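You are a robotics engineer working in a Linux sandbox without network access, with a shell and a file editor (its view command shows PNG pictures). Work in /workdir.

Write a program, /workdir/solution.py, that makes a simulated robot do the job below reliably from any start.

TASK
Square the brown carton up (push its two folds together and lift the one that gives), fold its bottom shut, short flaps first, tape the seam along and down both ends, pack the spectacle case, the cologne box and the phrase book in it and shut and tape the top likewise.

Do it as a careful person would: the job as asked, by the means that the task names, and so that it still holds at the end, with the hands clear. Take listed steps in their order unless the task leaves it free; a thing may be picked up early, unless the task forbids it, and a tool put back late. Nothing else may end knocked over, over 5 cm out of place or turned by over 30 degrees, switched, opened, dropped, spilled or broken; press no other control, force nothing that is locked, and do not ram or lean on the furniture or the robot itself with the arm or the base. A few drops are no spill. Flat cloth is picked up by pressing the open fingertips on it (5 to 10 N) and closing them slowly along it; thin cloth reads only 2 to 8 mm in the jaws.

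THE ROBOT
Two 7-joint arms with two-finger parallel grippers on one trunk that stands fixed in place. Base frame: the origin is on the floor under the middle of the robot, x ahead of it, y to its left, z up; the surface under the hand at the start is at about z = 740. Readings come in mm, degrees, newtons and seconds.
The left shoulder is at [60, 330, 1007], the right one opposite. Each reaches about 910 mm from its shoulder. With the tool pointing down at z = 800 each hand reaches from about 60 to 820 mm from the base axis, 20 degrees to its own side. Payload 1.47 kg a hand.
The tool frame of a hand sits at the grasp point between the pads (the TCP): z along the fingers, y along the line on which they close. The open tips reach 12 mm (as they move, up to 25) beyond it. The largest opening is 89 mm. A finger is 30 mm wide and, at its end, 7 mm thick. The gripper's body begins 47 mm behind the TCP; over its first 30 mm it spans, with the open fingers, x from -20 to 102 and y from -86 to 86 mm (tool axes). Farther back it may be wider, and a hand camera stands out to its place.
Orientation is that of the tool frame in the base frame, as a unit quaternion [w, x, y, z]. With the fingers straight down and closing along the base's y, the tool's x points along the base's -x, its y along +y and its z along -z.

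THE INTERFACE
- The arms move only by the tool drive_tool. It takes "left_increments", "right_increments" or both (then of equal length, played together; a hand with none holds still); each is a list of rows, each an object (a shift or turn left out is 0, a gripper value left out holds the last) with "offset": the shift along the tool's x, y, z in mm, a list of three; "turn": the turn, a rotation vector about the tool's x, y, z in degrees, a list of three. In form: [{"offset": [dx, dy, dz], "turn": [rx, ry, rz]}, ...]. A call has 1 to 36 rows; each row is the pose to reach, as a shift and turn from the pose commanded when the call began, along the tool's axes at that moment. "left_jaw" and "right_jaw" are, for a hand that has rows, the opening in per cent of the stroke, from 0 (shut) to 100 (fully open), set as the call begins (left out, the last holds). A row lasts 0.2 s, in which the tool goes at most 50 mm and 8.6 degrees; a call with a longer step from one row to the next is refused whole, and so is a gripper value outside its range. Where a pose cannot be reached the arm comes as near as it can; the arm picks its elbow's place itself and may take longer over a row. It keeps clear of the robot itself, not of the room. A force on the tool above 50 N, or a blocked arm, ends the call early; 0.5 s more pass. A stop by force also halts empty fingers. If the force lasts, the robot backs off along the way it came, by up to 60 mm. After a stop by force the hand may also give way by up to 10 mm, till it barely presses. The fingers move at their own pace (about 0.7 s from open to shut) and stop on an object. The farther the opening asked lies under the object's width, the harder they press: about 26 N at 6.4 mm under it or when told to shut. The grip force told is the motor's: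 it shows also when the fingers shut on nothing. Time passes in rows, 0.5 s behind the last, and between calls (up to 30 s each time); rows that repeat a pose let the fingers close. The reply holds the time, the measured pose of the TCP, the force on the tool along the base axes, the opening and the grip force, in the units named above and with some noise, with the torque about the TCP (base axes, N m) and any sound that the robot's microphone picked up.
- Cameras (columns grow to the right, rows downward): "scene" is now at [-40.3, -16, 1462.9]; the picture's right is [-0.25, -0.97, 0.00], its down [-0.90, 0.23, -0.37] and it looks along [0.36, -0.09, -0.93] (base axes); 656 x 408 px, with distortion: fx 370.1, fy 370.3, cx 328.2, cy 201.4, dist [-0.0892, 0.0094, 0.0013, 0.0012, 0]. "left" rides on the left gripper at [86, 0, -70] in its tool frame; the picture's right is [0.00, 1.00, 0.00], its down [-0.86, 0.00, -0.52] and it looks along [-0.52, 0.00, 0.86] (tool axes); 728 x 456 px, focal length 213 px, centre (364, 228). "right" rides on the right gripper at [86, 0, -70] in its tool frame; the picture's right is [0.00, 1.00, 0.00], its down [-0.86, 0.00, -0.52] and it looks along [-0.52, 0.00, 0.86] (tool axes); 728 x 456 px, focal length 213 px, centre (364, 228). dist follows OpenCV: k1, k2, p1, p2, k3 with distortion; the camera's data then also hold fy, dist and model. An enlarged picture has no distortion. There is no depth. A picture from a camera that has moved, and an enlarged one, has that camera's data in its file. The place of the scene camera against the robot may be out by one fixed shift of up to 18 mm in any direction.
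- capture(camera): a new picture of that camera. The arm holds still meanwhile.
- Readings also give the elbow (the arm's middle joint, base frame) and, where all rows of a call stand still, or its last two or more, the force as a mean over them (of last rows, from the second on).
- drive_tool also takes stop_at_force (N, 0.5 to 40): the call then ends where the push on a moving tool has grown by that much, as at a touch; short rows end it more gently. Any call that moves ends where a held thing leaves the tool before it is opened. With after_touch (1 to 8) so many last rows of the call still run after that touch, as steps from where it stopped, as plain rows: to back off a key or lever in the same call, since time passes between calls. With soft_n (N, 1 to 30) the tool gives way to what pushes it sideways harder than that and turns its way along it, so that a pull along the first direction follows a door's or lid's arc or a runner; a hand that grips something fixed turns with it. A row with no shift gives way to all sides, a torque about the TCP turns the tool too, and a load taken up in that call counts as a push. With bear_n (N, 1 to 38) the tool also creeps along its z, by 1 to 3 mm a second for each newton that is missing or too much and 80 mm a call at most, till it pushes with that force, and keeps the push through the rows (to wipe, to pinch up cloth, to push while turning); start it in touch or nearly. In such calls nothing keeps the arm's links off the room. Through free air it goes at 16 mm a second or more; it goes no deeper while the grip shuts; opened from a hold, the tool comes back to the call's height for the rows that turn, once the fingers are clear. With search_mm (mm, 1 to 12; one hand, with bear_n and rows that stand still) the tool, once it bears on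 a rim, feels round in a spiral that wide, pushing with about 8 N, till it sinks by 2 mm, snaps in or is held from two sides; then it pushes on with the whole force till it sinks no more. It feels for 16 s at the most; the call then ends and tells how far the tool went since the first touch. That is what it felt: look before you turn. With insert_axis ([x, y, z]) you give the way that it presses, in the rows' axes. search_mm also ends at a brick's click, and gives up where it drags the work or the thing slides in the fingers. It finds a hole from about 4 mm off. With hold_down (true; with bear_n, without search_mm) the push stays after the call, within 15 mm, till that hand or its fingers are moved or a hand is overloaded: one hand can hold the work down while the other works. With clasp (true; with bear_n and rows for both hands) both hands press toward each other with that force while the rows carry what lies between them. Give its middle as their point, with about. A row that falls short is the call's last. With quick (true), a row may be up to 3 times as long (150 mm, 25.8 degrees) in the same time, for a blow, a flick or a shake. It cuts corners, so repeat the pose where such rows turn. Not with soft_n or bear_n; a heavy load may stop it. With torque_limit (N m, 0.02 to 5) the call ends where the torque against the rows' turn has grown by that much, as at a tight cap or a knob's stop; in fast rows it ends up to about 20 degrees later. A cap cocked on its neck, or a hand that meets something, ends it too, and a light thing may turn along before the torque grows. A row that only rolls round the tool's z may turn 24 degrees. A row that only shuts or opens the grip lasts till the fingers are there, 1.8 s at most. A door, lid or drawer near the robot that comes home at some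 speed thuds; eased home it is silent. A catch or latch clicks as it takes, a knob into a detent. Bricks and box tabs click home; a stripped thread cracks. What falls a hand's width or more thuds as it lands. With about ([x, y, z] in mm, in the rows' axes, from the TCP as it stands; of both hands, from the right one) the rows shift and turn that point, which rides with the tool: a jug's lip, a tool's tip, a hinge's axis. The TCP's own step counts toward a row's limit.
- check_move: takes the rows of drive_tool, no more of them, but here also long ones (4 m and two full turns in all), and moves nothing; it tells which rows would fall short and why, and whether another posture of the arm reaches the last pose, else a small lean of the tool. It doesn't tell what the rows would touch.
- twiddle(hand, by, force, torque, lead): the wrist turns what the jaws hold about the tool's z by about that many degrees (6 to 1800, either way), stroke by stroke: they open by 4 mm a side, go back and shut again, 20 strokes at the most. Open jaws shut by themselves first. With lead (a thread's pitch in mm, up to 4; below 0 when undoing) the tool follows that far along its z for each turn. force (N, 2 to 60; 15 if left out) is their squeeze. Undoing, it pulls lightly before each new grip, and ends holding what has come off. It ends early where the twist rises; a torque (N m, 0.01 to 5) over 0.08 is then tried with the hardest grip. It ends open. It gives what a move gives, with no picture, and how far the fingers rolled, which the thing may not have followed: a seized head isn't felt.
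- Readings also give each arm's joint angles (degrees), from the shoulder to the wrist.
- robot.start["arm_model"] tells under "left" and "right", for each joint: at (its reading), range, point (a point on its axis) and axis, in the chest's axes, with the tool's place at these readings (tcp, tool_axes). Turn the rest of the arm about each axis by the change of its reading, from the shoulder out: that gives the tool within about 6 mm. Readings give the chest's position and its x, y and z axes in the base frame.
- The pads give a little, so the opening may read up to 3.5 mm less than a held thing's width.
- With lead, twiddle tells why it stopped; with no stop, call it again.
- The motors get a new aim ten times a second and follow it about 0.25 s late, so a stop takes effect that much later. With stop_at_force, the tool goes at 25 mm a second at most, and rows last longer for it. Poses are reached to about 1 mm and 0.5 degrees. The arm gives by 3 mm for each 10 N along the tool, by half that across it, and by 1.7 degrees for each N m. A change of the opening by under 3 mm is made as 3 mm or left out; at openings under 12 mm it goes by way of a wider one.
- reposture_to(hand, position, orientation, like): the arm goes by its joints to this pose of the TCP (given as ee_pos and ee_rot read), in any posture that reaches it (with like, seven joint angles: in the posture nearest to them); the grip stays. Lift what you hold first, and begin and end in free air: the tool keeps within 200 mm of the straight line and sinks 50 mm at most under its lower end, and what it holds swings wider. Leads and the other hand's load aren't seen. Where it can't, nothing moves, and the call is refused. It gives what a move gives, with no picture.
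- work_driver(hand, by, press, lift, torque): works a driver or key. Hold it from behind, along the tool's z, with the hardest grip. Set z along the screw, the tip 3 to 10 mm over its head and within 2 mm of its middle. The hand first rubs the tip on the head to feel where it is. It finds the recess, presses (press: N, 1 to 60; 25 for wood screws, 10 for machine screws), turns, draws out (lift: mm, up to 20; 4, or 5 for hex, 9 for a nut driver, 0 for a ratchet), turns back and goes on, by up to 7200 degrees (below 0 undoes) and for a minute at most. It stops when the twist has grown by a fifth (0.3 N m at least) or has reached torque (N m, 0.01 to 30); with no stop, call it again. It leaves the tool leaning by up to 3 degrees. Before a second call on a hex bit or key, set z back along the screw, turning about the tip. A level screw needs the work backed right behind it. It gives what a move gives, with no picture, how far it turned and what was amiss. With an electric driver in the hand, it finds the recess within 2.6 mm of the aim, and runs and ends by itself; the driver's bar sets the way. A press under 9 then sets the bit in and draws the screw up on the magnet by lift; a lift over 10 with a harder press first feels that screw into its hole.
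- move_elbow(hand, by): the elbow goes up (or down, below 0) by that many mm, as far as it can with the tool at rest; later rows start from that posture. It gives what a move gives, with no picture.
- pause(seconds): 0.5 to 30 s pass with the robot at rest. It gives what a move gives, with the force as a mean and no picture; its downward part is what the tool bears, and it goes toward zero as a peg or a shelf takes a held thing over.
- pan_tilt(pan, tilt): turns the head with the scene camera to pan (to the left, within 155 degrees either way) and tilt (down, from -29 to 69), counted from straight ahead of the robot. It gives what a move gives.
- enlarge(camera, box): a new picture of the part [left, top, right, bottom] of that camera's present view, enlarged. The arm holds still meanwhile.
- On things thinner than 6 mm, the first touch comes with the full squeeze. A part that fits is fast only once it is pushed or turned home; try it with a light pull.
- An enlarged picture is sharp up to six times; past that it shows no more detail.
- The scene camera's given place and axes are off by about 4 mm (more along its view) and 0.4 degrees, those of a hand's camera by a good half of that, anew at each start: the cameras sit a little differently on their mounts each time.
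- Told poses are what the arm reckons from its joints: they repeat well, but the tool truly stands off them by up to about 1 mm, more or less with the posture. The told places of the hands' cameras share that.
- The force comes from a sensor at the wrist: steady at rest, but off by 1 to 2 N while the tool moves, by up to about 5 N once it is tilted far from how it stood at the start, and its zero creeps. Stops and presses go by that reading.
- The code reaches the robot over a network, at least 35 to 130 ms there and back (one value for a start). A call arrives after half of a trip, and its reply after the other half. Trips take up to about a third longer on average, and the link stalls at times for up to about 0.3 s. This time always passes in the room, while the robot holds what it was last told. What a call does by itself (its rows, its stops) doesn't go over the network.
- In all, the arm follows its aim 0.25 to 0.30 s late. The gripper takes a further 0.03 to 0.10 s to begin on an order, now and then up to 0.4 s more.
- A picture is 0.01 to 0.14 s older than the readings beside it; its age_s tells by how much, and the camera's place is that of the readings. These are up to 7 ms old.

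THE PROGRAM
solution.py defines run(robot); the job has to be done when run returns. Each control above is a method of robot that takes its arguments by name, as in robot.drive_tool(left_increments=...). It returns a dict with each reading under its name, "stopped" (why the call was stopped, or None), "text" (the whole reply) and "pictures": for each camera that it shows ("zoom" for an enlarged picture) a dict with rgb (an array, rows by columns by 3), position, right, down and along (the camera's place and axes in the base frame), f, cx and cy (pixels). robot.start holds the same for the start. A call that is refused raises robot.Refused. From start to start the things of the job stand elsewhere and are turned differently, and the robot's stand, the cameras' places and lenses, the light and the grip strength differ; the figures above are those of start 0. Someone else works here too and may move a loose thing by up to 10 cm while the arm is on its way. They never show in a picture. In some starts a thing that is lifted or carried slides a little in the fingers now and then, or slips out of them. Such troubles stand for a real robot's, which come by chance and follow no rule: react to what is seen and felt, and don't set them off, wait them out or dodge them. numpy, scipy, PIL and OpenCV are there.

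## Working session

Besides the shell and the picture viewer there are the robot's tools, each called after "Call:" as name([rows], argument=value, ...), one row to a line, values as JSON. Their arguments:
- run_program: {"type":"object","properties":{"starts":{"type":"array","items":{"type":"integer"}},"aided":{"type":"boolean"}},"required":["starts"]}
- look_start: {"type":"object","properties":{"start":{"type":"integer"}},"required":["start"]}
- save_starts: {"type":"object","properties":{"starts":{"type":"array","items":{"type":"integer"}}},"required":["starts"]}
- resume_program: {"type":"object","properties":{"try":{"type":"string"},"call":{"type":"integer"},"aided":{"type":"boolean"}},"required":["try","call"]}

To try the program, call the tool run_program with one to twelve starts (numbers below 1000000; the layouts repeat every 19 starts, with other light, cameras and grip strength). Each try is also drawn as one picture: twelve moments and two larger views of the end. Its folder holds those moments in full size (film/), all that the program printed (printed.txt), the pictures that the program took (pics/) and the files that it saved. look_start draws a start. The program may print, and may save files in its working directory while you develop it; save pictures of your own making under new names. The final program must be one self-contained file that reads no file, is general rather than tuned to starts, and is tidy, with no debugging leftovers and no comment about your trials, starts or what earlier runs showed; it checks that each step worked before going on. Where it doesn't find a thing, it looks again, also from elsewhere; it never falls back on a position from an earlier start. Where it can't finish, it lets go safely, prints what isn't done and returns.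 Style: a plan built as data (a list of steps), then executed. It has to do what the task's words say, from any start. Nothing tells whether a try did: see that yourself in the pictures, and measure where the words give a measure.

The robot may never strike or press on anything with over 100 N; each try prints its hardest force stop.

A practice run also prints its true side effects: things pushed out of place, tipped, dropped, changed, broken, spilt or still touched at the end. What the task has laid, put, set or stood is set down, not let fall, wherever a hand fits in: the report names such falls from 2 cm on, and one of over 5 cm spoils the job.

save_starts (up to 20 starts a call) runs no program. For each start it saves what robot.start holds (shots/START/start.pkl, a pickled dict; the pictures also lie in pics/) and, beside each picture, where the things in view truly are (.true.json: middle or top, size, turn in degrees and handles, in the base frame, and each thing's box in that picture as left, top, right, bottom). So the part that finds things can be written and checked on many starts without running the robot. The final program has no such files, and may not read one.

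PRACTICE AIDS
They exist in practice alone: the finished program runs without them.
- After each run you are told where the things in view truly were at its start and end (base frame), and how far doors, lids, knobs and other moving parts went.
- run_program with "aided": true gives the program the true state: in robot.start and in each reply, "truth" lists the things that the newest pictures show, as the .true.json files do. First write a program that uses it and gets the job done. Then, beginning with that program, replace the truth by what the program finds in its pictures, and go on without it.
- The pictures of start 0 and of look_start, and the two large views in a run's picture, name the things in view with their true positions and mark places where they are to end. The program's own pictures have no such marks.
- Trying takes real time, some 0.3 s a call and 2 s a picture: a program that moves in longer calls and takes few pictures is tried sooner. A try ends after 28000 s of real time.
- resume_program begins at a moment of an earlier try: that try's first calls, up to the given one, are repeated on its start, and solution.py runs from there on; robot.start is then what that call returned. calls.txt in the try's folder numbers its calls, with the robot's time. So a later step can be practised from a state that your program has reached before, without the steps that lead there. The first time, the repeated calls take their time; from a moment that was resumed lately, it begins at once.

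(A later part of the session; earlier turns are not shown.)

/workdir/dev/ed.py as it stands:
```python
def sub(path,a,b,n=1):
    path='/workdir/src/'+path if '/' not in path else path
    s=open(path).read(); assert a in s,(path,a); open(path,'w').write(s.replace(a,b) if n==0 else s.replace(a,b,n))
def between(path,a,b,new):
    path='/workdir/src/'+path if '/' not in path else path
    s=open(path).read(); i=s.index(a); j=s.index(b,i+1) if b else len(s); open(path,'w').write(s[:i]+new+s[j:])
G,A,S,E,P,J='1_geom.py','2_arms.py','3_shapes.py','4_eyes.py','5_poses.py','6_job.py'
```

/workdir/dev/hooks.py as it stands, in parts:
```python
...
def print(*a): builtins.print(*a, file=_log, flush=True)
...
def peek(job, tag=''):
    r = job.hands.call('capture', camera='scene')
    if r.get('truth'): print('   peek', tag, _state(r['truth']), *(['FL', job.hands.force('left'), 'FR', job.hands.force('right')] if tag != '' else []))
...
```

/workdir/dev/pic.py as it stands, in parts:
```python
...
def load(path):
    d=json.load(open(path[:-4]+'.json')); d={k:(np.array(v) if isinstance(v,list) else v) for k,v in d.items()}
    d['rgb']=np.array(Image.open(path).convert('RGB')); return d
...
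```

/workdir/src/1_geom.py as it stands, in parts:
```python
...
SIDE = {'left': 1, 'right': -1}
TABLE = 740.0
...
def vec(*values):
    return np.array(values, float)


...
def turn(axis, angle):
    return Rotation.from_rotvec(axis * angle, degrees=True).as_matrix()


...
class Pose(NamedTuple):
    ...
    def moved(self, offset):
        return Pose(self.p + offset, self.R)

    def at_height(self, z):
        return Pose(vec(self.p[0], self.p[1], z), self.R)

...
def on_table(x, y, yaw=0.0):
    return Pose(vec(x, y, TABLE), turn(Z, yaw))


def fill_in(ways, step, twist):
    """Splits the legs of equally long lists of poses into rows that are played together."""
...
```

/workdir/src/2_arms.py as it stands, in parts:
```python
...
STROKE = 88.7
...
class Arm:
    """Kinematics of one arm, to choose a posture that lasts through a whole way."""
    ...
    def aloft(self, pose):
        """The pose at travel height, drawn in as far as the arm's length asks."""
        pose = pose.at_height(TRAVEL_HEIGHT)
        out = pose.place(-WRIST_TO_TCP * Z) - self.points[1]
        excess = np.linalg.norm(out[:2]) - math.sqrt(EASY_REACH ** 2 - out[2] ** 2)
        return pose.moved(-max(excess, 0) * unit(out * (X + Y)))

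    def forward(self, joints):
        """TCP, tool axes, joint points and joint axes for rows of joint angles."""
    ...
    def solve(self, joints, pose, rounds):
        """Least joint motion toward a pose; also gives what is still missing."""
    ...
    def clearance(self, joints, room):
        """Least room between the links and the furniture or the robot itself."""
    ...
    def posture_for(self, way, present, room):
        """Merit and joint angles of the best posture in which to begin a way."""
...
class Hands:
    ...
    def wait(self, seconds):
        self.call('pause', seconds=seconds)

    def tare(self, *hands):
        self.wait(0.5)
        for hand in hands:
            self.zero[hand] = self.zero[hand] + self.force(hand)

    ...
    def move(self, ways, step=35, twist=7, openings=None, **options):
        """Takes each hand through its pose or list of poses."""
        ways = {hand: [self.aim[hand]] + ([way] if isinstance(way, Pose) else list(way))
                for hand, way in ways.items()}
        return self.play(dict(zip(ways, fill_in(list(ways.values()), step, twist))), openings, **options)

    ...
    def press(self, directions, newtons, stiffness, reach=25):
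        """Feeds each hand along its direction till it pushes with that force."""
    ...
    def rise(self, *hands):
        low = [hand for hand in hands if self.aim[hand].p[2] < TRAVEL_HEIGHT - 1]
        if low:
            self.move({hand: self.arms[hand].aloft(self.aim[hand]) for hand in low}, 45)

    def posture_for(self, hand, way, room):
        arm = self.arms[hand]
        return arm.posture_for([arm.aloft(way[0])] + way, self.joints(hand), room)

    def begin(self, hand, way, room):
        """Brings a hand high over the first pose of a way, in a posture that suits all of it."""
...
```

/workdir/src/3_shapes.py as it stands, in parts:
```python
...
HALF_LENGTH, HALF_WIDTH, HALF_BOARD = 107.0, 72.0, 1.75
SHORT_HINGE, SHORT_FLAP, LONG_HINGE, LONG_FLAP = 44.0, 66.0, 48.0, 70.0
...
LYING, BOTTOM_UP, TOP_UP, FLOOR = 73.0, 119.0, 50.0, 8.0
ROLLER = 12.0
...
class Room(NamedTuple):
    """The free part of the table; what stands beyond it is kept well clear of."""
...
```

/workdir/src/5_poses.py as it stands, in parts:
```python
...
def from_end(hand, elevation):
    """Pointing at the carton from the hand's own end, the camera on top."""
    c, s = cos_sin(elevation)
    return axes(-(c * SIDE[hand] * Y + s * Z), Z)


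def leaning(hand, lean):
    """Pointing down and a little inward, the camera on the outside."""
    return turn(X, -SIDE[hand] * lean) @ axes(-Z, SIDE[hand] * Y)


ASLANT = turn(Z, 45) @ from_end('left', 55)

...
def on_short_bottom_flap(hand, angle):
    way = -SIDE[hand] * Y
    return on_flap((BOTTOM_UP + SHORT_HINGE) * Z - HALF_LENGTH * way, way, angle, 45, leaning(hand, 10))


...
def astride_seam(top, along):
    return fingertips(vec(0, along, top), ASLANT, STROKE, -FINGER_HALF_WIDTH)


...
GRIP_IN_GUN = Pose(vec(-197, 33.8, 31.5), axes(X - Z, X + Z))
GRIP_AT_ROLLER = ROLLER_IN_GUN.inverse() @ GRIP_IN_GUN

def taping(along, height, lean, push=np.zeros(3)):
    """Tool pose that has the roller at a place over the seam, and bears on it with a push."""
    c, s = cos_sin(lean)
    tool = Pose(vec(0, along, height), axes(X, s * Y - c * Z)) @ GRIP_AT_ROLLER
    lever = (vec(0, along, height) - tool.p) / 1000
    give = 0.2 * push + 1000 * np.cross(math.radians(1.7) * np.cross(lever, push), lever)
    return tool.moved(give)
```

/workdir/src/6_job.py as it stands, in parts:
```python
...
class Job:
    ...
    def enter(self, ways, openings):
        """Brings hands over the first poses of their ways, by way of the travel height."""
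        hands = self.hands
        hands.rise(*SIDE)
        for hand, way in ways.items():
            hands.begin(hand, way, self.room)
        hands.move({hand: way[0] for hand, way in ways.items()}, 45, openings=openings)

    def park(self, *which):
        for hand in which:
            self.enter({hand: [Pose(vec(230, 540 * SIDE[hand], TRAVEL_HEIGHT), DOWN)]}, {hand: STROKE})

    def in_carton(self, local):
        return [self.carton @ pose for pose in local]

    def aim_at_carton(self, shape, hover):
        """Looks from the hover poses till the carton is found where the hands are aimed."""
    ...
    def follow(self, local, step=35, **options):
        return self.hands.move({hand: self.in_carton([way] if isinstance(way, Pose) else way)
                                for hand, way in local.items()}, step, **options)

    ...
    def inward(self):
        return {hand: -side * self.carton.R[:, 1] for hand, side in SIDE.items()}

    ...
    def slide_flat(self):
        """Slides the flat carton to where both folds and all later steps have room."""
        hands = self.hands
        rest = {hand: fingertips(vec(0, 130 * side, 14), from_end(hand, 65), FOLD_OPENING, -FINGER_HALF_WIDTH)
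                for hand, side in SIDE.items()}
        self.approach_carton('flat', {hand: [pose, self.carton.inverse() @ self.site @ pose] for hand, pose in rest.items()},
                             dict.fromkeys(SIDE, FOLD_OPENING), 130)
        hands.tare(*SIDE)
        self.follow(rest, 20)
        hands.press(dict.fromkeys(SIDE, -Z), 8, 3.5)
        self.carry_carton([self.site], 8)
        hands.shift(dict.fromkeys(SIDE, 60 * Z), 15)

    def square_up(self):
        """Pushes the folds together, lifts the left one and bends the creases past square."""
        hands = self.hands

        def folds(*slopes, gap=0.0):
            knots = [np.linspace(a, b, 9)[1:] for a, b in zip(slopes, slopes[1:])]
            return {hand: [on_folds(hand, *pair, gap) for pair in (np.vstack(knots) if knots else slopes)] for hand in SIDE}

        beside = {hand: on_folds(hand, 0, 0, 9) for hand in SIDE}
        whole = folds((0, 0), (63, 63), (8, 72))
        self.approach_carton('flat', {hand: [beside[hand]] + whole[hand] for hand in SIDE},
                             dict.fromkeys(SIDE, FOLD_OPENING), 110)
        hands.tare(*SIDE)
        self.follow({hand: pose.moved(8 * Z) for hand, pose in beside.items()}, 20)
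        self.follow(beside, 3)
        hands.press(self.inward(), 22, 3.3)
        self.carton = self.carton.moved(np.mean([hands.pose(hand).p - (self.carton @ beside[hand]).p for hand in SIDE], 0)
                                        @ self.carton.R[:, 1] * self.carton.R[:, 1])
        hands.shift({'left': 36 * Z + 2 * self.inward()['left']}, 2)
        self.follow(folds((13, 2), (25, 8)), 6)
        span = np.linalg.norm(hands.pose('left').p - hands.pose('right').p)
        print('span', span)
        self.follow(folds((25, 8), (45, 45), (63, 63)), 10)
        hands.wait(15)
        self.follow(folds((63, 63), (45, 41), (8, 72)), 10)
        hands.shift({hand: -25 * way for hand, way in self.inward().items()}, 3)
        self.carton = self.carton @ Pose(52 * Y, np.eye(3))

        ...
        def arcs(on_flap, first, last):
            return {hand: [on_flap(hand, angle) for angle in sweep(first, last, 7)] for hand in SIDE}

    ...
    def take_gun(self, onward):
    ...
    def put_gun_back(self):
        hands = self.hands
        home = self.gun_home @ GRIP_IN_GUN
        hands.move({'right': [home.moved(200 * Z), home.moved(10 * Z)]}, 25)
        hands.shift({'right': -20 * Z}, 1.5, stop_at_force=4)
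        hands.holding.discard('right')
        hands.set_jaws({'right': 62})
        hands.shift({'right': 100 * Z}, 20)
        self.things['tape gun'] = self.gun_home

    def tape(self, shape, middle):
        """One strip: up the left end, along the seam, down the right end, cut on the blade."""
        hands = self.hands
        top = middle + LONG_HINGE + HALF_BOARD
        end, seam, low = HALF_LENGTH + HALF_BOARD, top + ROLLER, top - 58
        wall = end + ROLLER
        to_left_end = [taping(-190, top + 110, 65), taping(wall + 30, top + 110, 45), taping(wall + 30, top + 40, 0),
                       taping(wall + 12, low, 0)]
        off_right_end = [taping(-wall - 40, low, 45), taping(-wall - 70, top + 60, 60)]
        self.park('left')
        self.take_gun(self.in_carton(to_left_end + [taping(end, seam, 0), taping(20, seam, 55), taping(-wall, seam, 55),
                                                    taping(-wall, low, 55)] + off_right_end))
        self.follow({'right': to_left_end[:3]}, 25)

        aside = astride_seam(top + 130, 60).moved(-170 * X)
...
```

```bash
cd /workdir && dev/r 3 520 scene
```

```text
22:45:45
runs/032_start0
== 4 fold the bottom shut call 73 t 131
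   74 l [ 428.8 -105.9 1129.9] F [-1.   1.3  0. ] w 44.5
   74 r [ 425.  -413.8 1129.9] F [ 0.7  1.4 -0.1] w 44.5
   75 l q [ 40   9  10  80   4  82 140] merit 23
   76 r q [ 51 -37 -46 110 -16  95  99] merit 22
   77 l [ 405.1 -116.8 1052.7] F [-0.1  0.5  0.4] w 0.0
   77 r [ 405.2 -403.6 1052.8] F [0.2 0.1 0. ] w 0.0
   81 l [ 406.2 -116.2 1052.7] F [0.1 0.3 0.1] w 0.0
   81 r [ 406.7 -402.9 1053. ] F [0.4 0.  0. ] w 0.0
   83 l [ 406.4 -116.7  961.9] F [-0.1  0.1  0.1] w 0.0
   83 r [ 406.7 -403.3  962.4] F [-0.2 -0.2  0. ] w 0.0
   84 l [ 405.8 -188.5  900.2] F [-0.2 -3.5  3.6] w 0.0
   84 r [ 406.2 -334.3  896.8] F [0.4 0.7 3.2] w 0.0
   peek short wall 88 88 B 164 133 0 0 T 0 0 0 0 [336, -273, 859] -91 90 FL [-0.2 -3.5  3.6] FR [0.4 0.7 3.2]
   87 l [ 406.7 -189.7  946.4] F [-0.2  0.3 -0.2] w 0.0
   87 r [ 405.8 -330.5  946.7] F [ 0.  -0.2  0. ] w 0.0
   88 l [ 304.8 -250.9  970.7] F [-0.3  1.   0.7] w 0.0
   88 r [ 508.2 -268.4  970.6] F [0.2 0.5 0.3] w 0.0
   peek across wall 87 87 B 100 80 0 0 T 0 0 0 0 [336, -266, 859] -91 90 FL [-0.3  1.   0.7] FR [0.2 0.5 0.3]
   90 l [ 334.7 -255.5  976.2] F [-4.6  0.4  1.4] w 0.0
   90 r [ 468.9 -271.   981.9] F [ 5.  -0.2  0.1] w 0.0
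   at ['shut_bottom:605', 'require:25']
   peek  wall 89 89 B 100 81 21 18 T 0 0 0 0 [333, -270, 859] -92 88
Could not fold the bottom shut: the long flaps are blocked.
Not done: fold the bottom shut; tape the bottom.
```

```bash
cd /workdir/dev && python3 - <<'EOF'
from ed import *
sub(P,"angle, 45, leaning(hand, 10))","angle, 45, leaning(hand, 17))")
sub(J,"""        hands.wait(15)
        self.follow(arcs(on_short_bottom_flap, 150, 70))""","""        hands.press({hand: -way for hand, way in self.inward().items()}, 9, 2)
        peek(self, 'spread')
        self.follow(arcs(on_short_bottom_flap, 150, 70))""")
EOF
cd .. && dev/build truth v from=29:4 to=6
```

```text
resume 029_start0 73
```

Call:
resume_program(try="029_start0", call=73, aided=true)

```text
start 0: the program ran to its end; ended at 222 s after 43 calls; force stops 0; side effects: lost gun is still touched; picture: runs/033_start0/film.png
truly, at the start (base frame, mm): brown carton middle [457.0, -149.0, 742.0], turned -78.0 degrees; spectacle case middle [381.0, 153.0, 757.0], turned 11.0 degrees; brown carton inside top [416.0, -158.0, 813.0], turned -78.0 degrees; cologne box middle [289.0, 31.0, 758.0], turned 62.0 degrees; phrase book middle [539.0, 101.0, 753.0], turned 25.0 degrees; brown carton back bottom flap middle [403.0, -303.0, 751.0], turned to 0.0 degrees (shut 90.0, open 0.0); brown carton back wall middle [485.0, -286.0, 751.0], turned to 178.0 degrees (shut 90.0, open 0.0); brown carton back top flap middle [568.0, -269.0, 751.0], turned to 0.0 degrees (shut 90.0, open 0.0); brown carton front bottom flap middle [375.0, -166.0, 742.0], turned to 0.0 degrees (shut 90.0, open 0.0); brown carton left bottom flap middle [372.0, -131.0, 748.0], turned to 0.0 degrees (shut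 90.0, open 0.0); brown carton left wall middle [450.0, -115.0, 748.0], turned to 2.0 degrees (shut 90.0, open 0.0); brown carton front top flap middle [539.0, -132.0, 742.0], turned to 0.0 degrees (shut 90.0, open 0.0); red tape gun middle [462.0, -555.0, 769.0], turned -14.0 degrees; brown carton left top flap middle [528.0, -99.0, 748.0], turned to 0.0 degrees (shut 90.0, open 0.0); carton leaflet middle [762.0, -163.0, 873.0], turned -89.0 degrees
truly, at the end (base frame, mm): brown carton middle [335.0, -256.0, 859.0], turned -92.0 degrees; spectacle case middle [381.0, 153.0, 757.0], turned 11.0 degrees; brown carton inside top [407.0, -258.0, 901.0], turned -92.0 degrees; cologne box middle [289.0, 31.0, 758.0], turned 62.0 degrees; phrase book middle [539.0, 101.0, 753.0], turned 25.0 degrees; red tape gun middle [423.0, -549.0, 1062.0], turned 66.0 degrees; brown carton right wall middle [404.0, -369.0, 859.0], turned to 87.2 degrees (shut 90.0, open 0.0); brown carton right bottom flap middle [406.0, -333.0, 900.0], turned to 95.6 degrees (shut 90.0, open 0.0); brown carton back bottom flap middle [450.0, -266.0, 928.0], turned to 53.3 degrees (shut 90.0, open 0.0); brown carton front bottom flap middle [364.0, -257.0, 929.0], turned to 52.8 degrees (shut 90.0, open 0.0); brown carton right top flap middle [404.0, -369.0, 779.0], turned to 0.0 degrees (shut 90.0, open 0.0); brown carton back wall middle [479.0, -267.0, 859.0], turned to 92.8 degrees (shut 90.0, open 0.0)
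truly, parts that move: brown carton back bottom flap turns from 90 (shut) to 0 (open) degrees: 0 at the start, 0 to 90.5 on the way, 53.3 at the end; brown carton back wall turns from 90 (shut) to 0 (open) degrees: 178 at the start, 90.7 to 178 on the way, 92.8 at the end; brown carton back top flap turns from 90 (shut) to 0 (open) degrees: 0 at the start, 0 to 1.1 on the way, 0.7 at the end; brown carton front bottom flap turns from 90 (shut) to 0 (open) degrees: 0 at the start, 0 to 89.6 on the way, 52.8 at the end; brown carton left bottom flap turns from 90 (shut) to 0 (open) degrees: 0 at the start, 0 to 163 on the way, 95.7 at the end; brown carton left wall turns from 90 (shut) to 0 (open) degrees: 2 at the start, 2 to 89.3 on the way, 87.2 at the end; brown carton front top flap turns from 90 (shut) to 0 (open) degrees: 0 at the start, -0.2 to 0.5 on the way, 0.1 at the end; brown carton left top flap turns from 90 (shut) to 0 (open) degrees: 0 at the start, 0 to 0 on the way, 0 at the end
```

```bash
cd /workdir && dev/r 3 520 scene | tail -n +10
```

```text
   81 l [ 406.8 -113.1 1051.6] F [0.1 0.5 0.3] w 0.0
   81 r [ 407. -406. 1052.] F [0.6 0.2 0.1] w 0.0
   83 l [ 407.  -113.4  961.3] F [-0.1  0.1  0.4] w 0.0
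   83 r [ 406.4 -406.6  961.4] F [0.  0.2 0. ] w 0.0
   84 l [ 406.6 -185.1  900.1] F [-0.2 -1.7  3.8] w 0.0
   84 r [ 406.6 -336.1  897.7] F [0.2 1.6 3.5] w 0.0
   peek short wall 88 88 B 147 143 0 0 T 0 0 0 0 [335, -261, 859] -90 90 FL [-0.2 -1.7  3.8] FR [0.2 1.6 3.5]
   86 l [ 406.1 -181.8  898.2] F [ 0.  -3.1  1.3] w 0.0
   86 r [ 405.9 -339.   895.1] F [0.6 3.4 0.7] w 0.0
   87 l [ 405.  -179.2  896.9] F [-0.1 -3.4  0.1] w 0.0
   87 r [ 405.6 -341.9  894.9] F [-0.1  3.9  0.2] w 0.0
   88 l [ 405.3 -176.1  896.9] F [-0.3 -3.1  0.2] w 0.0
   88 r [ 405.2 -344.2  894.9] F [0.2 3.7 0.1] w 0.0
   89 l [ 404.9 -173.6  896.7] F [-0.2 -4.9  0. ] w 0.0
   89 r [ 405.5 -346.7  895.4] F [0.  5.7 0.1] w 0.0
   90 l [ 404.1 -173.7  897.3] F [ 0.  -8.8  0. ] w 0.0
   90 r [ 405.4 -346.8  894.3] F [-0.1  9.2  0. ] w 0.0
   peek spread wall 88 88 B 162 163 0 0 T 0 0 0 0 [333, -259, 860] -90 90 FL [ 0.  -8.8  0. ] FR [-0.1  9.2  0. ]
   92 l [ 406.4 -186.7  943.9] F [-0.1  0.4  0.2] w 0.0
   92 r [ 406.4 -333.1  944.8] F [0.  0.  0.3] w 0.0
   93 l [ 304.2 -251.   970.9] F [-0.5  0.9  0.5] w 0.0
   93 r [ 508.4 -269.4  970.6] F [0.2 0.3 0.2] w 0.0
   peek across wall 87 87 B 95 95 0 0 T 0 0 0 0 [335, -258, 859] -90 90 FL [-0.5  0.9  0.5] FR [0.2 0.3 0.2]
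   95 l [ 384.  -252.7  945.5] F [-3.7  0.3  4.4] w 0.0
   95 r [ 428.8 -269.7  944.5] F [3.4 1.  4.4] w 0.0
   peek long wall 87 87 B 95 95 80 82 T 0 0 0 0 [335, -258, 859] -92 90 FL [-3.7  0.3  4.4] FR [3.4 1.  4.4]
   97 l [ 385.6 -252.6  938.3] F [-1.8 -0.8  5.5] w 0.0
   97 r [ 428.7 -269.7  937. ] F [ 0.5 -0.1  7.2] w 0.0
   peek pressed wall 87 87 B 95 95 88 90 T 0 0 0 1 [336, -258, 859] -92 90 FL [-1.8 -0.8  5.5] FR [ 0.5 -0.1  7.2]
   100 l [ 354.2 -250.6  976.5] F [-0.4  0.9  0.5] w 0.0
   100 r [ 459.3 -269.1  976.7] F [0.1 0.5 0.4] w 0.0
   101 l [ 354.3 -250.4 1037.5] F [-0.6  0.8  0.4] w 0.0
   101 r [ 458.7 -268.8 1037.2] F [0.4 0.6 0.2] w 0.0
   peek  wall 87 87 B 95 95 52 53 T 0 0 0 0 [335, -256, 859] -92 90
== 5 tape the bottom call 102 t 197
   103 l [ 354.2 -250.8 1129.5] F [-0.3  0.5  0.1] w 0.0
   103 r [ 458.9 -268.6 1130. ] F [0.1 0.4 0.2] w 0.0
   104 l q [ 26 -59 -35 119 -32 111  -6] merit 21
   105 l [ 229.7  540.2 1130. ] F [ 0.  -0.4 -0.1] w 88.9
   106 r q [  59   70 -142  138   81   94  -74] merit -694
   107 r [ 404.1 -557.6  901. ] F [-0.9 -1.1  0.5] w 62.0
   110 r [ 404.3 -557.6  901.5] F [-0.9 -1.   0.5] w 62.0
   112 r [ 404.5 -557.4  771. ] F [ 0.3 -0.3 -0.3] w 62.0
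   113 r [ 404.1 -557.4  771.1] F [-0.4 -0.6  0.6] w 21.8
   114 r [ 403.9 -557.5  901.3] F [ 0.4 -0.1 -4.6] w 21.8
   115 >> right hand out of reach, approached as far as the arm can: row 14 (row 14: the arm is stretched; short by 10.0 mm and 5.0 degrees)
   115 r [ 408.9 -602.1 1082.6] F [ 1.2  2.1 -4.6] w 21.8
   at ['tape:706', 'follow:496', 'move:273', 'play:264', 'require:25']
   peek  wall ? 87 B ? 95 52 53 T ? 0 ? ? [335, -256, 859] -92 90
Could not tape the bottom: a pose is out of reach.
Not done: tape the bottom.
```

```bash
cd /workdir && cat > dev/offline.py <<'EOF'
import glob,pickle,sys,json
exec(''.join(open(p).read() for p in sorted(glob.glob('/workdir/src/*.py'))))
np.set_printoptions(precision=1,suppress=True,linewidth=170)
START=pickle.load(open('/workdir/shots/0/start.pkl','rb'))
ARM={h:Arm(START,h) for h in SIDE}
HOME={'left':vec(-42,-38,-5,123,-3,94,-46),'right':vec(6,-50,-30,121,-23,103,-19)}
def merit(h,way,room=Room(250,600,330),q=None):
    a=ARM[h]; return a.posture_for([a.aloft(way[0])]+way,HOME[h] if q is None else q,room)
EOF
cat > /tmp/t.py <<'EOF'
exec(open('/workdir/dev/offline.py').read())
gun=on_table(462,-555,-14)@Pose(vec(141.5,-50.2,0),np.eye(3))
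for middle in (BOTTOM_UP,TOP_UP):
  top = middle + LONG_HINGE + HALF_BOARD
  end, seam, low = HALF_LENGTH + HALF_BOARD, top + ROLLER, top - 58
  wall=end+ROLLER
  level=Pose(vec(60,wall+40,top+110),np.eye(3))@GRIP_AT_ROLLER
  loc=[level,taping(wall+40,top,0),taping(wall+12,low,0),taping(wall,low,0),taping(wall,top,0),taping(end, seam, 0), taping(20, seam, 55), taping(-wall, seam, 55),taping(-wall, low, 55),taping(-wall,low,36),taping(-wall-35,low+10,36),taping(-wall-35,top+20,36)]
  for x in (330,370,405):
    row=[]
    for y in (-340,-300,-260,-220,-180,-140,-100):
        c=on_table(x,y); over=gun@GRIP_IN_GUN.moved(130*Z)
        way=[over,gun@GRIP_IN_GUN,over.at_height(TABLE+top+110)]+[c@p for p in loc]+[over.at_height(TABLE+top+70),gun@GRIP_IN_GUN]
        m,q=merit('right',way); row.append(f'{m:5.0f}')
    print(middle,x,*row,q)
EOF
python3 /tmp/t.py
```

```text
119.0 330    -7    -6    -5    -4    -2    -1    -0 [ 48.8 -87.9 -42.7 138.6 -72.6  78.1  29.2]
119.0 370   -10    -3    -1    -1     1     2 -4182 [-159.5   62.8  137.5  141.9  -46.3   48.3   13.2]
119.0 405 -2283    -7     2     4     4 -3882  -334 [ 37.3 -77.3 -44.8 139.7 -63.4  64.7  24.4]
50.0 330  -919  -803  -797  -839  -787  -689  -598 [-170.8 -103.4   24.5  139.6  116.   148.   -66.3]
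50.0 370  -807  -796  -718  -607  -466  -340  -233 [-109.5  104.7  146.9  137.6  -85.7  102.7   33.1]
50.0 405 -1793  -536  -365  -245  -196   -83   -37 [ 54.2 -92.6 -40.9 138.2 -76.2  84.5  30.7]
```

```bash
cd /workdir && cat >> dev/offline.py <<'EOF'
def trace(h,way,q,room=Room(250,600,330)):
    a=ARM[h]; j=q[None]; prev=a.aloft(way[0])
    for i,pose in enumerate(way):
        worst=0
        for p in fill_in([[prev,pose]],45,12)[0]: j,miss=a.solve(j,p,4); worst=max(worst,miss[0])
        prev=pose; pts=a.forward(j)[2][0]
        print(i,pose.p,j[0].astype(int),'lim %.0f clr %.0f miss %.0f'%(np.minimum(j-a.limits[:,0],a.limits[:,1]-j).min(),a.clearance(j,room)[0],worst),'wrist',pts[5].astype(int),'elbow',pts[3].astype(int))
EOF
cat > /tmp/t.py <<'EOF'
exec(open('/workdir/dev/offline.py').read())
print(ARM['right'].limits.T)
gun=on_table(462,-555,-14)@Pose(vec(141.5,-50.2,0),np.eye(3))
for middle in (BOTTOM_UP,TOP_UP):
  top = middle + LONG_HINGE + HALF_BOARD
  end, seam, low = HALF_LENGTH + HALF_BOARD, top + ROLLER, top - 58
  wall=end+ROLLER
  dipped=lambda y:Pose(vec(130,y,top+80),turn(Y,45))@GRIP_AT_ROLLER
  loc=[dipped(-wall-60),dipped(wall+30),taping(wall+40,top,0),taping(wall+12,low,0),taping(wall,low,0),taping(wall,top,0),taping(end, seam, 0), taping(20, seam, 55), taping(-wall, seam, 55),taping(-wall, low, 55),taping(-wall,low,36),taping(-wall-35,low+10,36),taping(-wall-35,top,36),dipped(-wall-60)]
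  for x in (330,370,405):
    row=[]
    for y in (-340,-300,-260,-220,-180,-140,-100):
        c=on_table(x,y); over=gun@GRIP_IN_GUN.moved(130*Z)
        way=[over,gun@GRIP_IN_GUN,over]+[c@p for p in loc]+[over,gun@GRIP_IN_GUN]
        m,q=merit('right',way); row.append(f'{m:5.0f}')
        if (x,y)==(370,-220): keep=way,q
    print(middle,x,*row)
  trace('right',*keep)
EOF
python3 /tmp/t.py
```

```text
[[-175. -116. -175.   -3. -175.  -95. -175.]
 [ 175.  118.  175.  181.  175.  178.  175.]]
119.0 330    14    14    14    14    13    12    11
119.0 370    11    14    14    14    14    13   -38
119.0 405  -723    -4    14    14    14  -111  -307
0 [ 404.2 -557.5  901.5] [  28  -80  -84  158 -104   42   33] lim 22 clr 88 miss 0 wrist [ 181 -544 1031] elbow [-167 -514 1062]
1 [ 404.2 -557.5  771.5] [  35  -86 -112  153 -136   37   40] lim 27 clr 37 miss 0 wrist [ 183 -553  905] elbow [-152 -538 1007]
2 [ 404.2 -557.5  901.5] [  28  -77  -84  158 -103   39   33] lim 22 clr 89 miss 0 wrist [ 181 -545 1031] elbow [-165 -511 1077]
3 [ 362.8 -366.9 1130.2] [ 52 -43 -34 117 -23  99  21] lim 63 clr 282 miss 0 wrist [ 292 -394 1376] elbow [ -21 -484 1247]
4 [ 362.8  -35.4 1130.2] [ 66 -10 -19 100  -3  89  47] lim 81 clr 198 miss 0 wrist [ 311  -91 1376] elbow [  74 -340 1304]
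5 [ 373.   -25.4 1105.8] [ 49  27 -30  64  34 131  31] lim 46 clr 138 miss 0 wrist [ 501  -64 1326] elbow [ 193 -213 1245]
6 [ 373.   -53.4 1047.8] [ 52  22 -31  80  29 121  24] lim 57 clr 135 miss 0 wrist [ 498  -84 1271] elbow [ 176 -223 1259]
7 [ 373.   -65.4 1047.8] [ 52  21 -32  82  27 121  22] lim 57 clr 137 miss 0 wrist [ 498  -94 1271] elbow [ 173 -228 1262]
8 [ 373.   -65.4 1105.8] [ 50  22 -32  71  30 130  26] lim 47 clr 142 miss 0 wrist [ 499  -98 1328] elbow [ 180 -229 1259]
9 [ 373.   -77.4 1117.8] [ 49  22 -32  70  29 132  25] lim 45 clr 146 miss 0 wrist [ 499 -110 1340] elbow [ 180 -234 1261]
10 [ 373.  -342.  1061.4] [ 18  20 -45  94  27 136 -50] lim 42 clr 230 miss 0 wrist [ 513 -478 1229] elbow [ 201 -322 1268]
11 [ 373.  -482.7 1061.4] [ -2  35 -43  73  15 145 -72] lim 33 clr 275 miss 0 wrist [ 531 -597 1230] elbow [ 260 -374 1222]
12 [ 373.  -482.7  991.4] [  0  38 -42  82  16 135 -73] lim 43 clr 205 miss 0 wrist [ 532 -596 1159] elbow [ 270 -368 1213]
13 [ 373.  -429.2 1030. ] [ 17  23 -49  91  13 128 -51] lim 50 clr 237 miss 0 wrist [ 514 -503 1233] elbow [ 214 -322 1261]
14 [ 373.  -464.2 1040. ] [ 12  27 -49  86  11 130 -56] lim 47 clr 255 miss 0 wrist [ 518 -532 1242] elbow [ 228 -333 1251]
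15 [ 373.  -464.2 1088. ] [ 10  27 -50  78  11 138 -57] lim 39 clr 258 miss 0 wrist [ 518 -532 1290] elbow [ 227 -338 1252]
16 [ 362.8 -366.9 1130.2] [ 33 -37 -25 118 -15  95  11] lim 63 clr 278 miss 0 wrist [ 288 -381 1376] elbow [ -42 -426 1269]
17 [ 404.2 -557.5  901.5] [  8 -16 -67 160 -70 -18  25] lim 20 clr 79 miss 1 wrist [ 179 -535 1027] elbow [   5 -387 1293]
18 [ 404.2 -557.5  771.5] [ -4  42 -47 156 -44 -69  22] lim 24 clr 37 miss 0 wrist [ 179 -531  896] elbow [ 278 -386 1200]
50.0 330    14    14    14    13    13    11    10
50.0 370    14    14    14    14    14    13    12
50.0 405  -120    14    14    14    14    14 -2046
0 [ 404.2 -557.5  901.5] [  28  -77  -84  158 -103   39   33] lim 22 clr 88 miss 0 wrist [ 181 -545 1031] elbow [-165 -512 1074]
1 [ 404.2 -557.5  771.5] [  35  -84 -112  153 -136   36   42] lim 28 clr 37 miss 0 wrist [ 183 -555  906] elbow [-149 -541 1016]
2 [ 404.2 -557.5  901.5] [  28  -74  -84  158 -103   36   34] lim 22 clr 90 miss 0 wrist [ 181 -546 1031] elbow [-162 -508 1092]
3 [ 362.8 -366.9 1061.2] [ 50 -47 -37 130 -26  90  22] lim 51 clr 226 miss 0 wrist [ 292 -396 1307] elbow [ -35 -496 1234]
4 [ 362.8  -35.4 1061.2] [ 69 -12 -22 113  -4  78  48] lim 68 clr 208 miss 0 wrist [ 312  -92 1307] elbow [  73 -349 1303]
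5 [ 373.   -25.4 1036.8] [ 55  26 -33  78  32 120  25] lim 57 clr 125 miss 0 wrist [ 498  -57 1259] elbow [ 180 -206 1249]
6 [373.  -53.4 978.8] [ 56  25 -34  90  29 112  19] lim 66 clr 124 miss 0 wrist [ 496  -78 1203] elbow [ 175 -210 1253]
7 [373.  -65.4 978.8] [ 56  23 -35  91  28 111  18] lim 66 clr 126 miss 0 wrist [ 496  -89 1204] elbow [ 173 -215 1257]
8 [ 373.   -65.4 1036.8] [ 55  22 -35  84  28 120  21] lim 58 clr 132 miss 0 wrist [ 497  -93 1261] elbow [ 171 -223 1261]
9 [ 373.   -77.4 1048.8] [ 54  21 -35  83  27 121  20] lim 56 clr 135 miss 0 wrist [ 497 -104 1273] elbow [ 169 -229 1264]
10 [ 373.  -342.   992.4] [ 20  25 -46 101  27 127 -56] lim 50 clr 206 miss 0 wrist [ 518 -472 1161] elbow [ 220 -311 1256]
11 [ 373.  -482.7  992.4] [  0  39 -45  82  17 135 -74] lim 42 clr 206 miss 0 wrist [ 533 -595 1160] elbow [ 273 -364 1211]
12 [ 373.  -482.7  922.4] [  0  43 -43  87  19 127 -76] lim 51 clr 136 miss 0 wrist [ 534 -593 1090] elbow [ 290 -363 1192]
13 [ 373.  -429.2  961. ] [ 20  28 -52  99  16 119 -54] lim 59 clr 203 miss 0 wrist [ 516 -499 1163] elbow [ 233 -309 1247]
14 [ 373.  -464.2  971. ] [ 15  31 -52  94  14 121 -59] lim 57 clr 213 miss 0 wrist [ 520 -529 1172] elbow [ 245 -321 1239]
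15 [ 373.  -464.2 1019. ] [ 15  29 -53  88  13 128 -58] lim 50 clr 252 miss 0 wrist [ 519 -530 1220] elbow [ 235 -325 1246]
16 [ 362.8 -366.9 1061.2] [ 34 -40 -28 131 -18  85  13] lim 50 clr 222 miss 0 wrist [ 288 -384 1307] elbow [ -54 -439 1258]
17 [ 404.2 -557.5  901.5] [  8 -15 -67 160 -71 -18  26] lim 21 clr 80 miss 1 wrist [ 180 -536 1028] elbow [   7 -386 1294]
18 [ 404.2 -557.5  771.5] [ -5  41 -47 156 -44 -69  21] lim 24 clr 37 miss 0 wrist [ 179 -530  896] elbow [ 277 -387 1201]
```

```bash
cd /workdir/dev && python3 - <<'EOF'
from ed import *
sub(P,'''def taping(''','''def carrying_gun(along, height):
    """The gun half way between lying and taping."""
    return Pose(vec(130, along, height), turn(Y, 45)) @ GRIP_AT_ROLLER


def taping(''')
between(J,"        to_left_end = [taping","        hands.tare(*SIDE)",'''        to_left_end = [carrying_gun(-wall - 60, top + 85), carrying_gun(wall + 35, top + 85), taping(wall + 40, top, 0),
                       taping(wall + 12, low, 0)]
        off_right_end = [taping(-wall - 35, low + 10, 36), taping(-wall - 35, top, 36), to_left_end[0]]
        self.park('left')
        self.take_gun(self.in_carton(to_left_end + [taping(end, seam, 0), taping(20, seam, 55), taping(-wall, seam, 55),
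                                                    taping(-wall, low, 55)] + off_right_end))
        self.follow({'right': to_left_end[:3]}, 25)

        aside = astride_seam(top + 90, 40).moved(-125 * X)
        hover = astride_seam(top + 100, -55)
        hands.begin('left', self.in_carton([aside, hover, astride_seam(top, -55), astride_seam(top, 60)]), self.room)
        self.follow({'left': [aside, hover]})
        self.aim_at_carton(shape, {'left': hover})
''')
sub(J,"hands.move({'right': [home.moved(200 * Z), home.moved(10 * Z)]}, 25)","hands.move({'right': [home.moved(130 * Z), home.moved(10 * Z)]}, 25)")
s=open('/workdir/src/6_job.py').read()
import re
s=re.sub(r"print\('(wall 1|corner|seam|corner 2|wall 2|cut)', hands.heard\)",r"peek(self, ('\1', ''.join(h[0] for h in hands.heard)))",s)
open('/workdir/src/6_job.py','w').write(s)
EOF
cd .. && dev/build truth v from=33:5 to=6
```

```text
resume 033_start0 102
```

Call:
resume_program(try="033_start0", call=102, aided=true)

```text
start 0: the program ran to its end; ended at 224 s after 15 calls; force stops 0; side effects: lost gun is still touched; picture: runs/034_start0/film.png
truly, at the start (base frame, mm): brown carton middle [457.0, -149.0, 742.0], turned -78.0 degrees; spectacle case middle [381.0, 153.0, 757.0], turned 11.0 degrees; brown carton inside top [416.0, -158.0, 813.0], turned -78.0 degrees; cologne box middle [289.0, 31.0, 758.0], turned 62.0 degrees; phrase book middle [539.0, 101.0, 753.0], turned 25.0 degrees; brown carton back bottom flap middle [403.0, -303.0, 751.0], turned to 0.0 degrees (shut 90.0, open 0.0); brown carton back wall middle [485.0, -286.0, 751.0], turned to 178.0 degrees (shut 90.0, open 0.0); brown carton back top flap middle [568.0, -269.0, 751.0], turned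 to 0.0 degrees (shut 90.0, open 0.0); brown carton front bottom flap middle [375.0, -166.0, 742.0], turned to 0.0 degrees (shut 90.0, open 0.0); brown carton left bottom flap middle [372.0, -131.0, 748.0], turned to 0.0 degrees (shut 90.0, open 0.0); brown carton left wall middle [450.0, -115.0, 748.0], turned to 2.0 degrees (shut 90.0, open 0.0); brown carton front top flap middle [539.0, -132.0, 742.0], turned to 0.0 degrees (shut 90.0, open 0.0); red tape gun middle [462.0, -555.0, 769.0], turned -14.0 degrees; brown carton left top flap middle [528.0, -99.0, 748.0], turned to 0.0 degrees (shut 90.0, open 0.0); carton leaflet middle [762.0, -163.0, 873.0], turned -89.0 degrees
truly, at the end (base frame, mm): brown carton middle [335.0, -256.0, 859.0], turned -92.0 degrees; spectacle case middle [381.0, 153.0, 757.0], turned 11.0 degrees; brown carton inside top [407.0, -258.0, 901.0], turned -92.0 degrees; cologne box middle [289.0, 31.0, 758.0], turned 62.0 degrees; phrase book middle [539.0, 101.0, 753.0], turned 25.0 degrees; red tape gun middle [408.0, -48.0, 1049.0], turned -164.0 degrees; brown carton left bottom flap middle [408.0, -190.0, 900.0], turned to 95.7 degrees (shut 90.0, open 0.0); brown carton left wall middle [410.0, -155.0, 859.0], turned to 87.2 degrees (shut 90.0, open 0.0); brown carton front bottom flap middle [364.0, -257.0, 929.0], turned to 52.8 degrees (shut 90.0, open 0.0); brown carton back bottom flap middle [450.0, -266.0, 928.0], turned to 53.3 degrees (shut 90.0, open 0.0); brown carton back wall middle [479.0, -267.0, 859.0], turned to 92.8 degrees (shut 90.0, open 0.0); brown carton right bottom flap middle [406.0, -333.0, 900.0], turned to 95.6 degrees (shut 90.0, open 0.0); brown carton left top flap middle [410.0, -155.0, 779.0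], turned to 0.0 degrees (shut 90.0, open 0.0); brown carton front top flap middle [335.0, -256.0, 775.0], turned to 0.1 degrees (shut 90.0, open 0.0); brown carton right wall middle [404.0, -369.0, 859.0], turned to 87.2 degrees (shut 90.0, open 0.0); brown carton back top flap middle [478.0, -267.0, 775.0], turned to 0.7 degrees (shut 90.0, open 0.0)
truly, parts that move: brown carton back bottom flap turns from 90 (shut) to 0 (open) degrees: 0 at the start, 0 to 90.5 on the way, 53.3 at the end; brown carton back wall turns from 90 (shut) to 0 (open) degrees: 178 at the start, 90.7 to 178 on the way, 92.8 at the end; brown carton back top flap turns from 90 (shut) to 0 (open) degrees: 0 at the start, 0 to 1.1 on the way, 0.7 at the end; brown carton front bottom flap turns from 90 (shut) to 0 (open) degrees: 0 at the start, 0 to 89.6 on the way, 52.8 at the end; brown carton left bottom flap turns from 90 (shut) to 0 (open) degrees: 0 at the start, 0 to 163 on the way, 95.7 at the end; brown carton left wall turns from 90 (shut) to 0 (open) degrees: 2 at the start, 2 to 89.3 on the way, 87.2 at the end; brown carton front top flap turns from 90 (shut) to 0 (open) degrees: 0 at the start, -0.2 to 0.5 on the way, 0.1 at the end; brown carton left top flap turns from 90 (shut) to 0 (open) degrees: 0 at the start, 0 to 0 on the way, 0 at the end
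```

```bash
cd /workdir && dev/r 3 520 scene
```

```text
22:53:26
runs/034_start0
== 5 tape the bottom call 102 t 197
   103 l [ 354.2 -250.9 1128.8] F [-0.1  1.   0.8] w 0.0
   103 r [ 458.9 -269.3 1130.3] F [ 0.8  0.5 -0.1] w 0.0
   104 l q [ 26 -59 -35 119 -32 111  -6] merit 21
   105 l [ 229.9  540.3 1130. ] F [-0.2 -0.1 -0.2] w 88.9
   106 r q [ 20 -62 -42 142 -46  47  12] like [ 39 -79 -44 139 -65  67  25] merit 13
   107 r [ 404.1 -557.7  901.3] F [-0.2 -1.3  0.2] w 62.0
   110 r [ 404.2 -557.2  901.2] F [ 0.1 -1.3  0.3] w 62.0
   112 r [ 404.2 -557.6  771. ] F [0.  0.1 0.1] w 62.0
   113 r [ 404.2 -557.6  771.1] F [ 0.3 -0.2 -0.1] w 21.8
   114 r [ 404.6 -557.1  900.4] F [-0.2  0.  -4.3] w 21.8
   115 r [ 410.   -66.  1105.9] F [ 0.2  2.3 -5.3] w 21.8
   at ['tape:715', 'begin:310', '_logged:884', 'call:216']
   peek  wall 87 87 B 95 95 52 53 T 0 0 0 0 [335, -256, 859] -92 90
Could not tape the bottom: reposture_to was refused: it found no way there; nothing moved.
Not done: tape the bottom.
```

```bash
cd /workdir && python3 -c "
from PIL import Image
im=Image.open('runs/034_start0/film.png'); im.crop((0,400,1280,1000)).save('/tmp/s.png')"
```

```text
(no output)
```

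View /tmp/s.png

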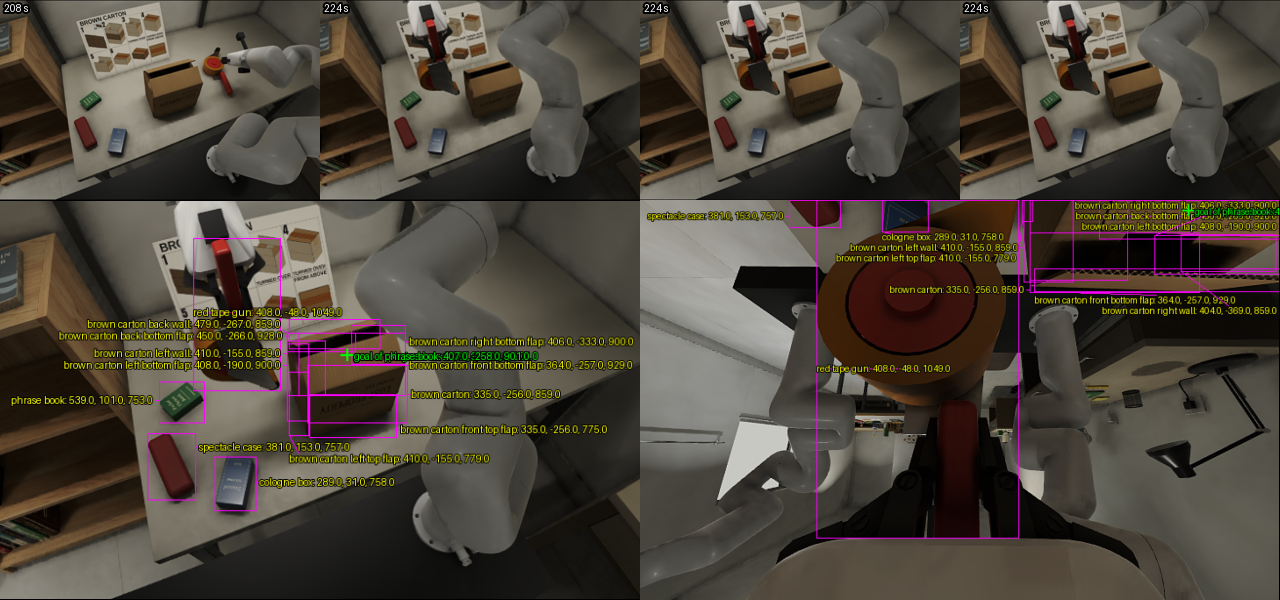

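```bash
cd /workdir/dev && python3 - <<'EOF'
from ed import *
sub(P,"turn(Z, 45) @ from_end('left', 55)","turn(Z, 38) @ from_end('left', 35)")
between(J,"        self.park('left')\n        self.take_gun","        hands.tare(*SIDE)",'''        aside, hover = astride_seam(top + 58, -10).moved(-120 * X), astride_seam(top + 58, -55)
        self.park('right')
        self.enter({'left': self.in_carton([aside, hover, astride_seam(top, -55), astride_seam(top, 60)])}, {'left': STROKE})
        self.take_gun(self.in_carton(to_left_end + [taping(end, seam, 0), taping(20, seam, 55), taping(-wall, seam, 55),
                                                    taping(-wall, low, 55)] + off_right_end))
        self.follow({'right': to_left_end[:3]}, 25)
        self.aim_at_carton(shape, {'left': aside, 'right': to_left_end[2]})
        self.follow({'left': hover})
''')
sub(J,"""        hands.rise(*SIDE)
        for hand, way in ways.items():""","""        hands.rise(*ways)
        for hand, way in ways.items():""")
sub(J,"""        for hand in which:
            self.enter(""","""        self.hands.rise(*SIDE)
        for hand in which:
            self.enter(""")
EOF
cd .. && dev/build truth v from=33:5 to=6
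```

```text
resume 033_start0 102
```

Call:
resume_program(try="033_start0", call=102, aided=true)

```text
start 0: the program ran to its end; ended at 248 s after 34 calls; force stops 0; side effects: lost carton back bottom is still touched; lost carton front bottom is still touched; lost gun is still touched; picture: runs/035_start0/film.png
truly, at the start (base frame, mm): brown carton middle [457.0, -149.0, 742.0], turned -78.0 degrees; spectacle case middle [381.0, 153.0, 757.0], turned 11.0 degrees; brown carton inside top [416.0, -158.0, 813.0], turned -78.0 degrees; cologne box middle [289.0, 31.0, 758.0], turned 62.0 degrees; phrase book middle [539.0, 101.0, 753.0], turned 25.0 degrees; brown carton back bottom flap middle [403.0, -303.0, 751.0], turned to 0.0 degrees (shut 90.0, open 0.0); brown carton back wall middle [485.0, -286.0, 751.0], turned to 178.0 degrees (shut 90.0, open 0.0); brown carton back top flap middle [568.0, -269.0, 751.0], turned to 0.0 degrees (shut 90.0, open 0.0); brown carton front bottom flap middle [375.0, -166.0, 742.0], turned to 0.0 degrees (shut 90.0, open 0.0); brown carton left bottom flap middle [372.0, -131.0, 748.0], turned to 0.0 degrees (shut 90.0, open 0.0); brown carton left wall middle [450.0, -115.0, 748.0], turned to 2.0 degrees (shut 90.0, open 0.0); brown carton front top flap middle [539.0, -132.0, 742.0], turned to 0.0 degrees (shut 90.0, open 0.0); red tape gun middle [462.0, -555.0, 769.0], turned -14.0 degrees; brown carton left top flap middle [528.0, -99.0, 748.0], turned to 0.0 degrees (shut 90.0, open 0.0); carton leaflet middle [762.0, -163.0, 873.0], turned -89.0 degrees
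truly, at the end (base frame, mm): brown carton middle [335.0, -256.0, 859.0], turned -92.0 degrees; spectacle case middle [381.0, 153.0, 757.0], turned 11.0 degrees; brown carton inside top [406.0, -259.0, 901.0], turned -92.0 degrees; cologne box middle [289.0, 31.0, 758.0], turned 62.0 degrees; phrase book middle [539.0, 101.0, 753.0], turned 25.0 degrees; brown carton right bottom flap middle [406.0, -333.0, 900.0], turned to 95.6 degrees (shut 90.0, open 0.0); brown carton back bottom flap middle [442.0, -266.0, 907.0], turned to 90.5 degrees (shut 90.0, open 0.0); brown carton front bottom flap middle [370.0, -258.0, 907.0], turned to 90.5 degrees (shut 90.0, open 0.0); red tape gun middle [415.0, -64.0, 1020.0], turned -138.0 degrees; brown carton back wall middle [478.0, -267.0, 859.0], turned to 92.8 degrees (shut 90.0, open 0.0); brown carton left bottom flap middle [407.0, -191.0, 900.0], turned to 95.7 degrees (shut 90.0, open 0.0); brown carton left wall middle [410.0, -155.0, 859.0], turned to 87.2 degrees (shut 90.0, open 0.0); brown carton front top flap middle [335.0, -256.0, 775.0], turned to 0.7 degrees (shut 90.0, open 0.0); brown carton left top flap middle [410.0, -155.0, 779.0], turned to 0.0 degrees (shut 90.0, open 0.0); carton leaflet middle [762.0, -163.0, 873.0], turned -89.0 degrees
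truly, parts that move: brown carton back bottom flap turns from 90 (shut) to 0 (open) degrees: 0 at the start, 0 to 90.5 on the way, 90.5 at the end; brown carton back wall turns from 90 (shut) to 0 (open) degrees: 178 at the start, 92.8 to 178 on the way, 92.8 at the end; brown carton back top flap turns from 90 (shut) to 0 (open) degrees: 0 at the start, 0 to 0.7 on the way, 0.7 at the end; brown carton front bottom flap turns from 90 (shut) to 0 (open) degrees: 0 at the start, 0 to 90.5 on the way, 90.5 at the end; brown carton left bottom flap turns from 90 (shut) to 0 (open) degrees: 0 at the start, 0 to 95.7 on the way, 95.7 at the end; brown carton left wall turns from 90 (shut) to 0 (open) degrees: 2 at the start, 2 to 87.2 on the way, 87.2 at the end; brown carton front top flap turns from 90 (shut) to 0 (open) degrees: 0 at the start, 0 to 0.7 on the way, 0.7 at the end; brown carton left top flap turns from 90 (shut) to 0 (open) degrees: 0 at the start, 0 to 0 on the way, 0 at the end
```

```bash
cd /workdir && dev/r 3 520 scene
```

```text
22:56:32
runs/035_start0
== 5 tape the bottom call 102 t 197
   103 l [ 354.5 -250.2 1129.9] F [-0.6  1.3  0.8] w 0.0
   103 r [ 458.6 -269.1 1130.1] F [ 0.7  0.4 -0.1] w 0.0
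   104 r q [ 39 -67 -35 118 -37 118   3] like [ 59 -79 -31 115 -44 132  19] merit 25
   105 r [ 229.5 -539.9 1130.6] F [ 0.2  0.2 -0.2] w 88.9
   106 l q [ 40   1  30 111 -50  20  58] merit 26
   107 l [ 285.7 -268.5  986.5] F [-0.9  0.9  1.2] w 88.9
   108 r q [ 24 -65 -43 141 -50  51  16] merit 16
   109 r [ 403.8 -557.6  901.2] F [-0.2 -1.5 -0.2] w 61.6
   112 r [ 404.  -557.4  901.5] F [-0.1 -1.2  0.2] w 61.6
   114 r [ 404.5 -557.5  771.2] F [ 0.   0.1 -0.1] w 61.6
   115 r [ 404.5 -557.4  771.5] F [ 0.1 -0.6  0.8] w 21.8
   116 r [ 404.5 -557.   900.8] F [-0.3  0.5 -4.2] w 21.8
   117 r [ 409.9  -65.3 1105.4] F [ 0.2  2.5 -4.9] w 21.8
   121 l [ 285.9 -266.1  986.3] F [-0.9  1.1  0.9] w 88.9
   121 r [ 417.2  -67.7 1105.8] F [ 0.5  2.6 -5. ] w 21.8
   122 l [ 404.2 -316.3  986.5] F [-1.   0.9  1.3] w 88.9
   124 l [ 405.5 -316.6  937.6] F [0.2 1.8 8.7] w 89.7
   125 l [ 405.5 -316.7  936. ] F [1.1 0.9 9.5] w 89.7
   126 l [ 405.9 -316.5  933.8] F [0.9 1.1 9.8] w 90.1
   127 l [ 406.4 -316.5  932.3] F [ 0.9  1.4 10.1] w 90.1
   128 l [ 406.7 -316.4  930.6] F [ 0.8  1.3 10.5] w 90.1
   129 l [ 406.4 -316.3  928.9] F [ 1.4  0.8 11.4] w 90.1
   130 l [ 406.6 -316.3  927.3] F [ 0.6  2.1 12. ] w 90.5
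   131 l [ 406.6 -316.4  927.1] F [ 0.   3.  14.4] w 90.5
   132 l [ 406.5 -316.6  926.9] F [-0.1  3.2 15.5] w 90.5
   133 l [ 406.4 -316.7  926.9] F [-0.1  3.1 15.5] w 90.5
   134 l [ 406.1 -317.   926.6] F [-0.3  2.9 16.4] w 90.5
   135 >> right hand out of reach, approached as far as the arm can: row 4 (row 4: the arm would meet the other arm; short by 6.0 mm and 0.0 degrees)
   135 r [ 416.3  -81.3 1076.4] F [0.1 0.3 0. ] w 21.8
   at ['tape:723', 'follow:502', 'move:273', 'play:264', 'require:25']
   peek  wall 87 87 B 95 95 90 90 T 0 ? 0 ? [335, -256, 859] -92 90
Could not tape the bottom: a pose is out of reach.
Not done: tape the bottom.
```

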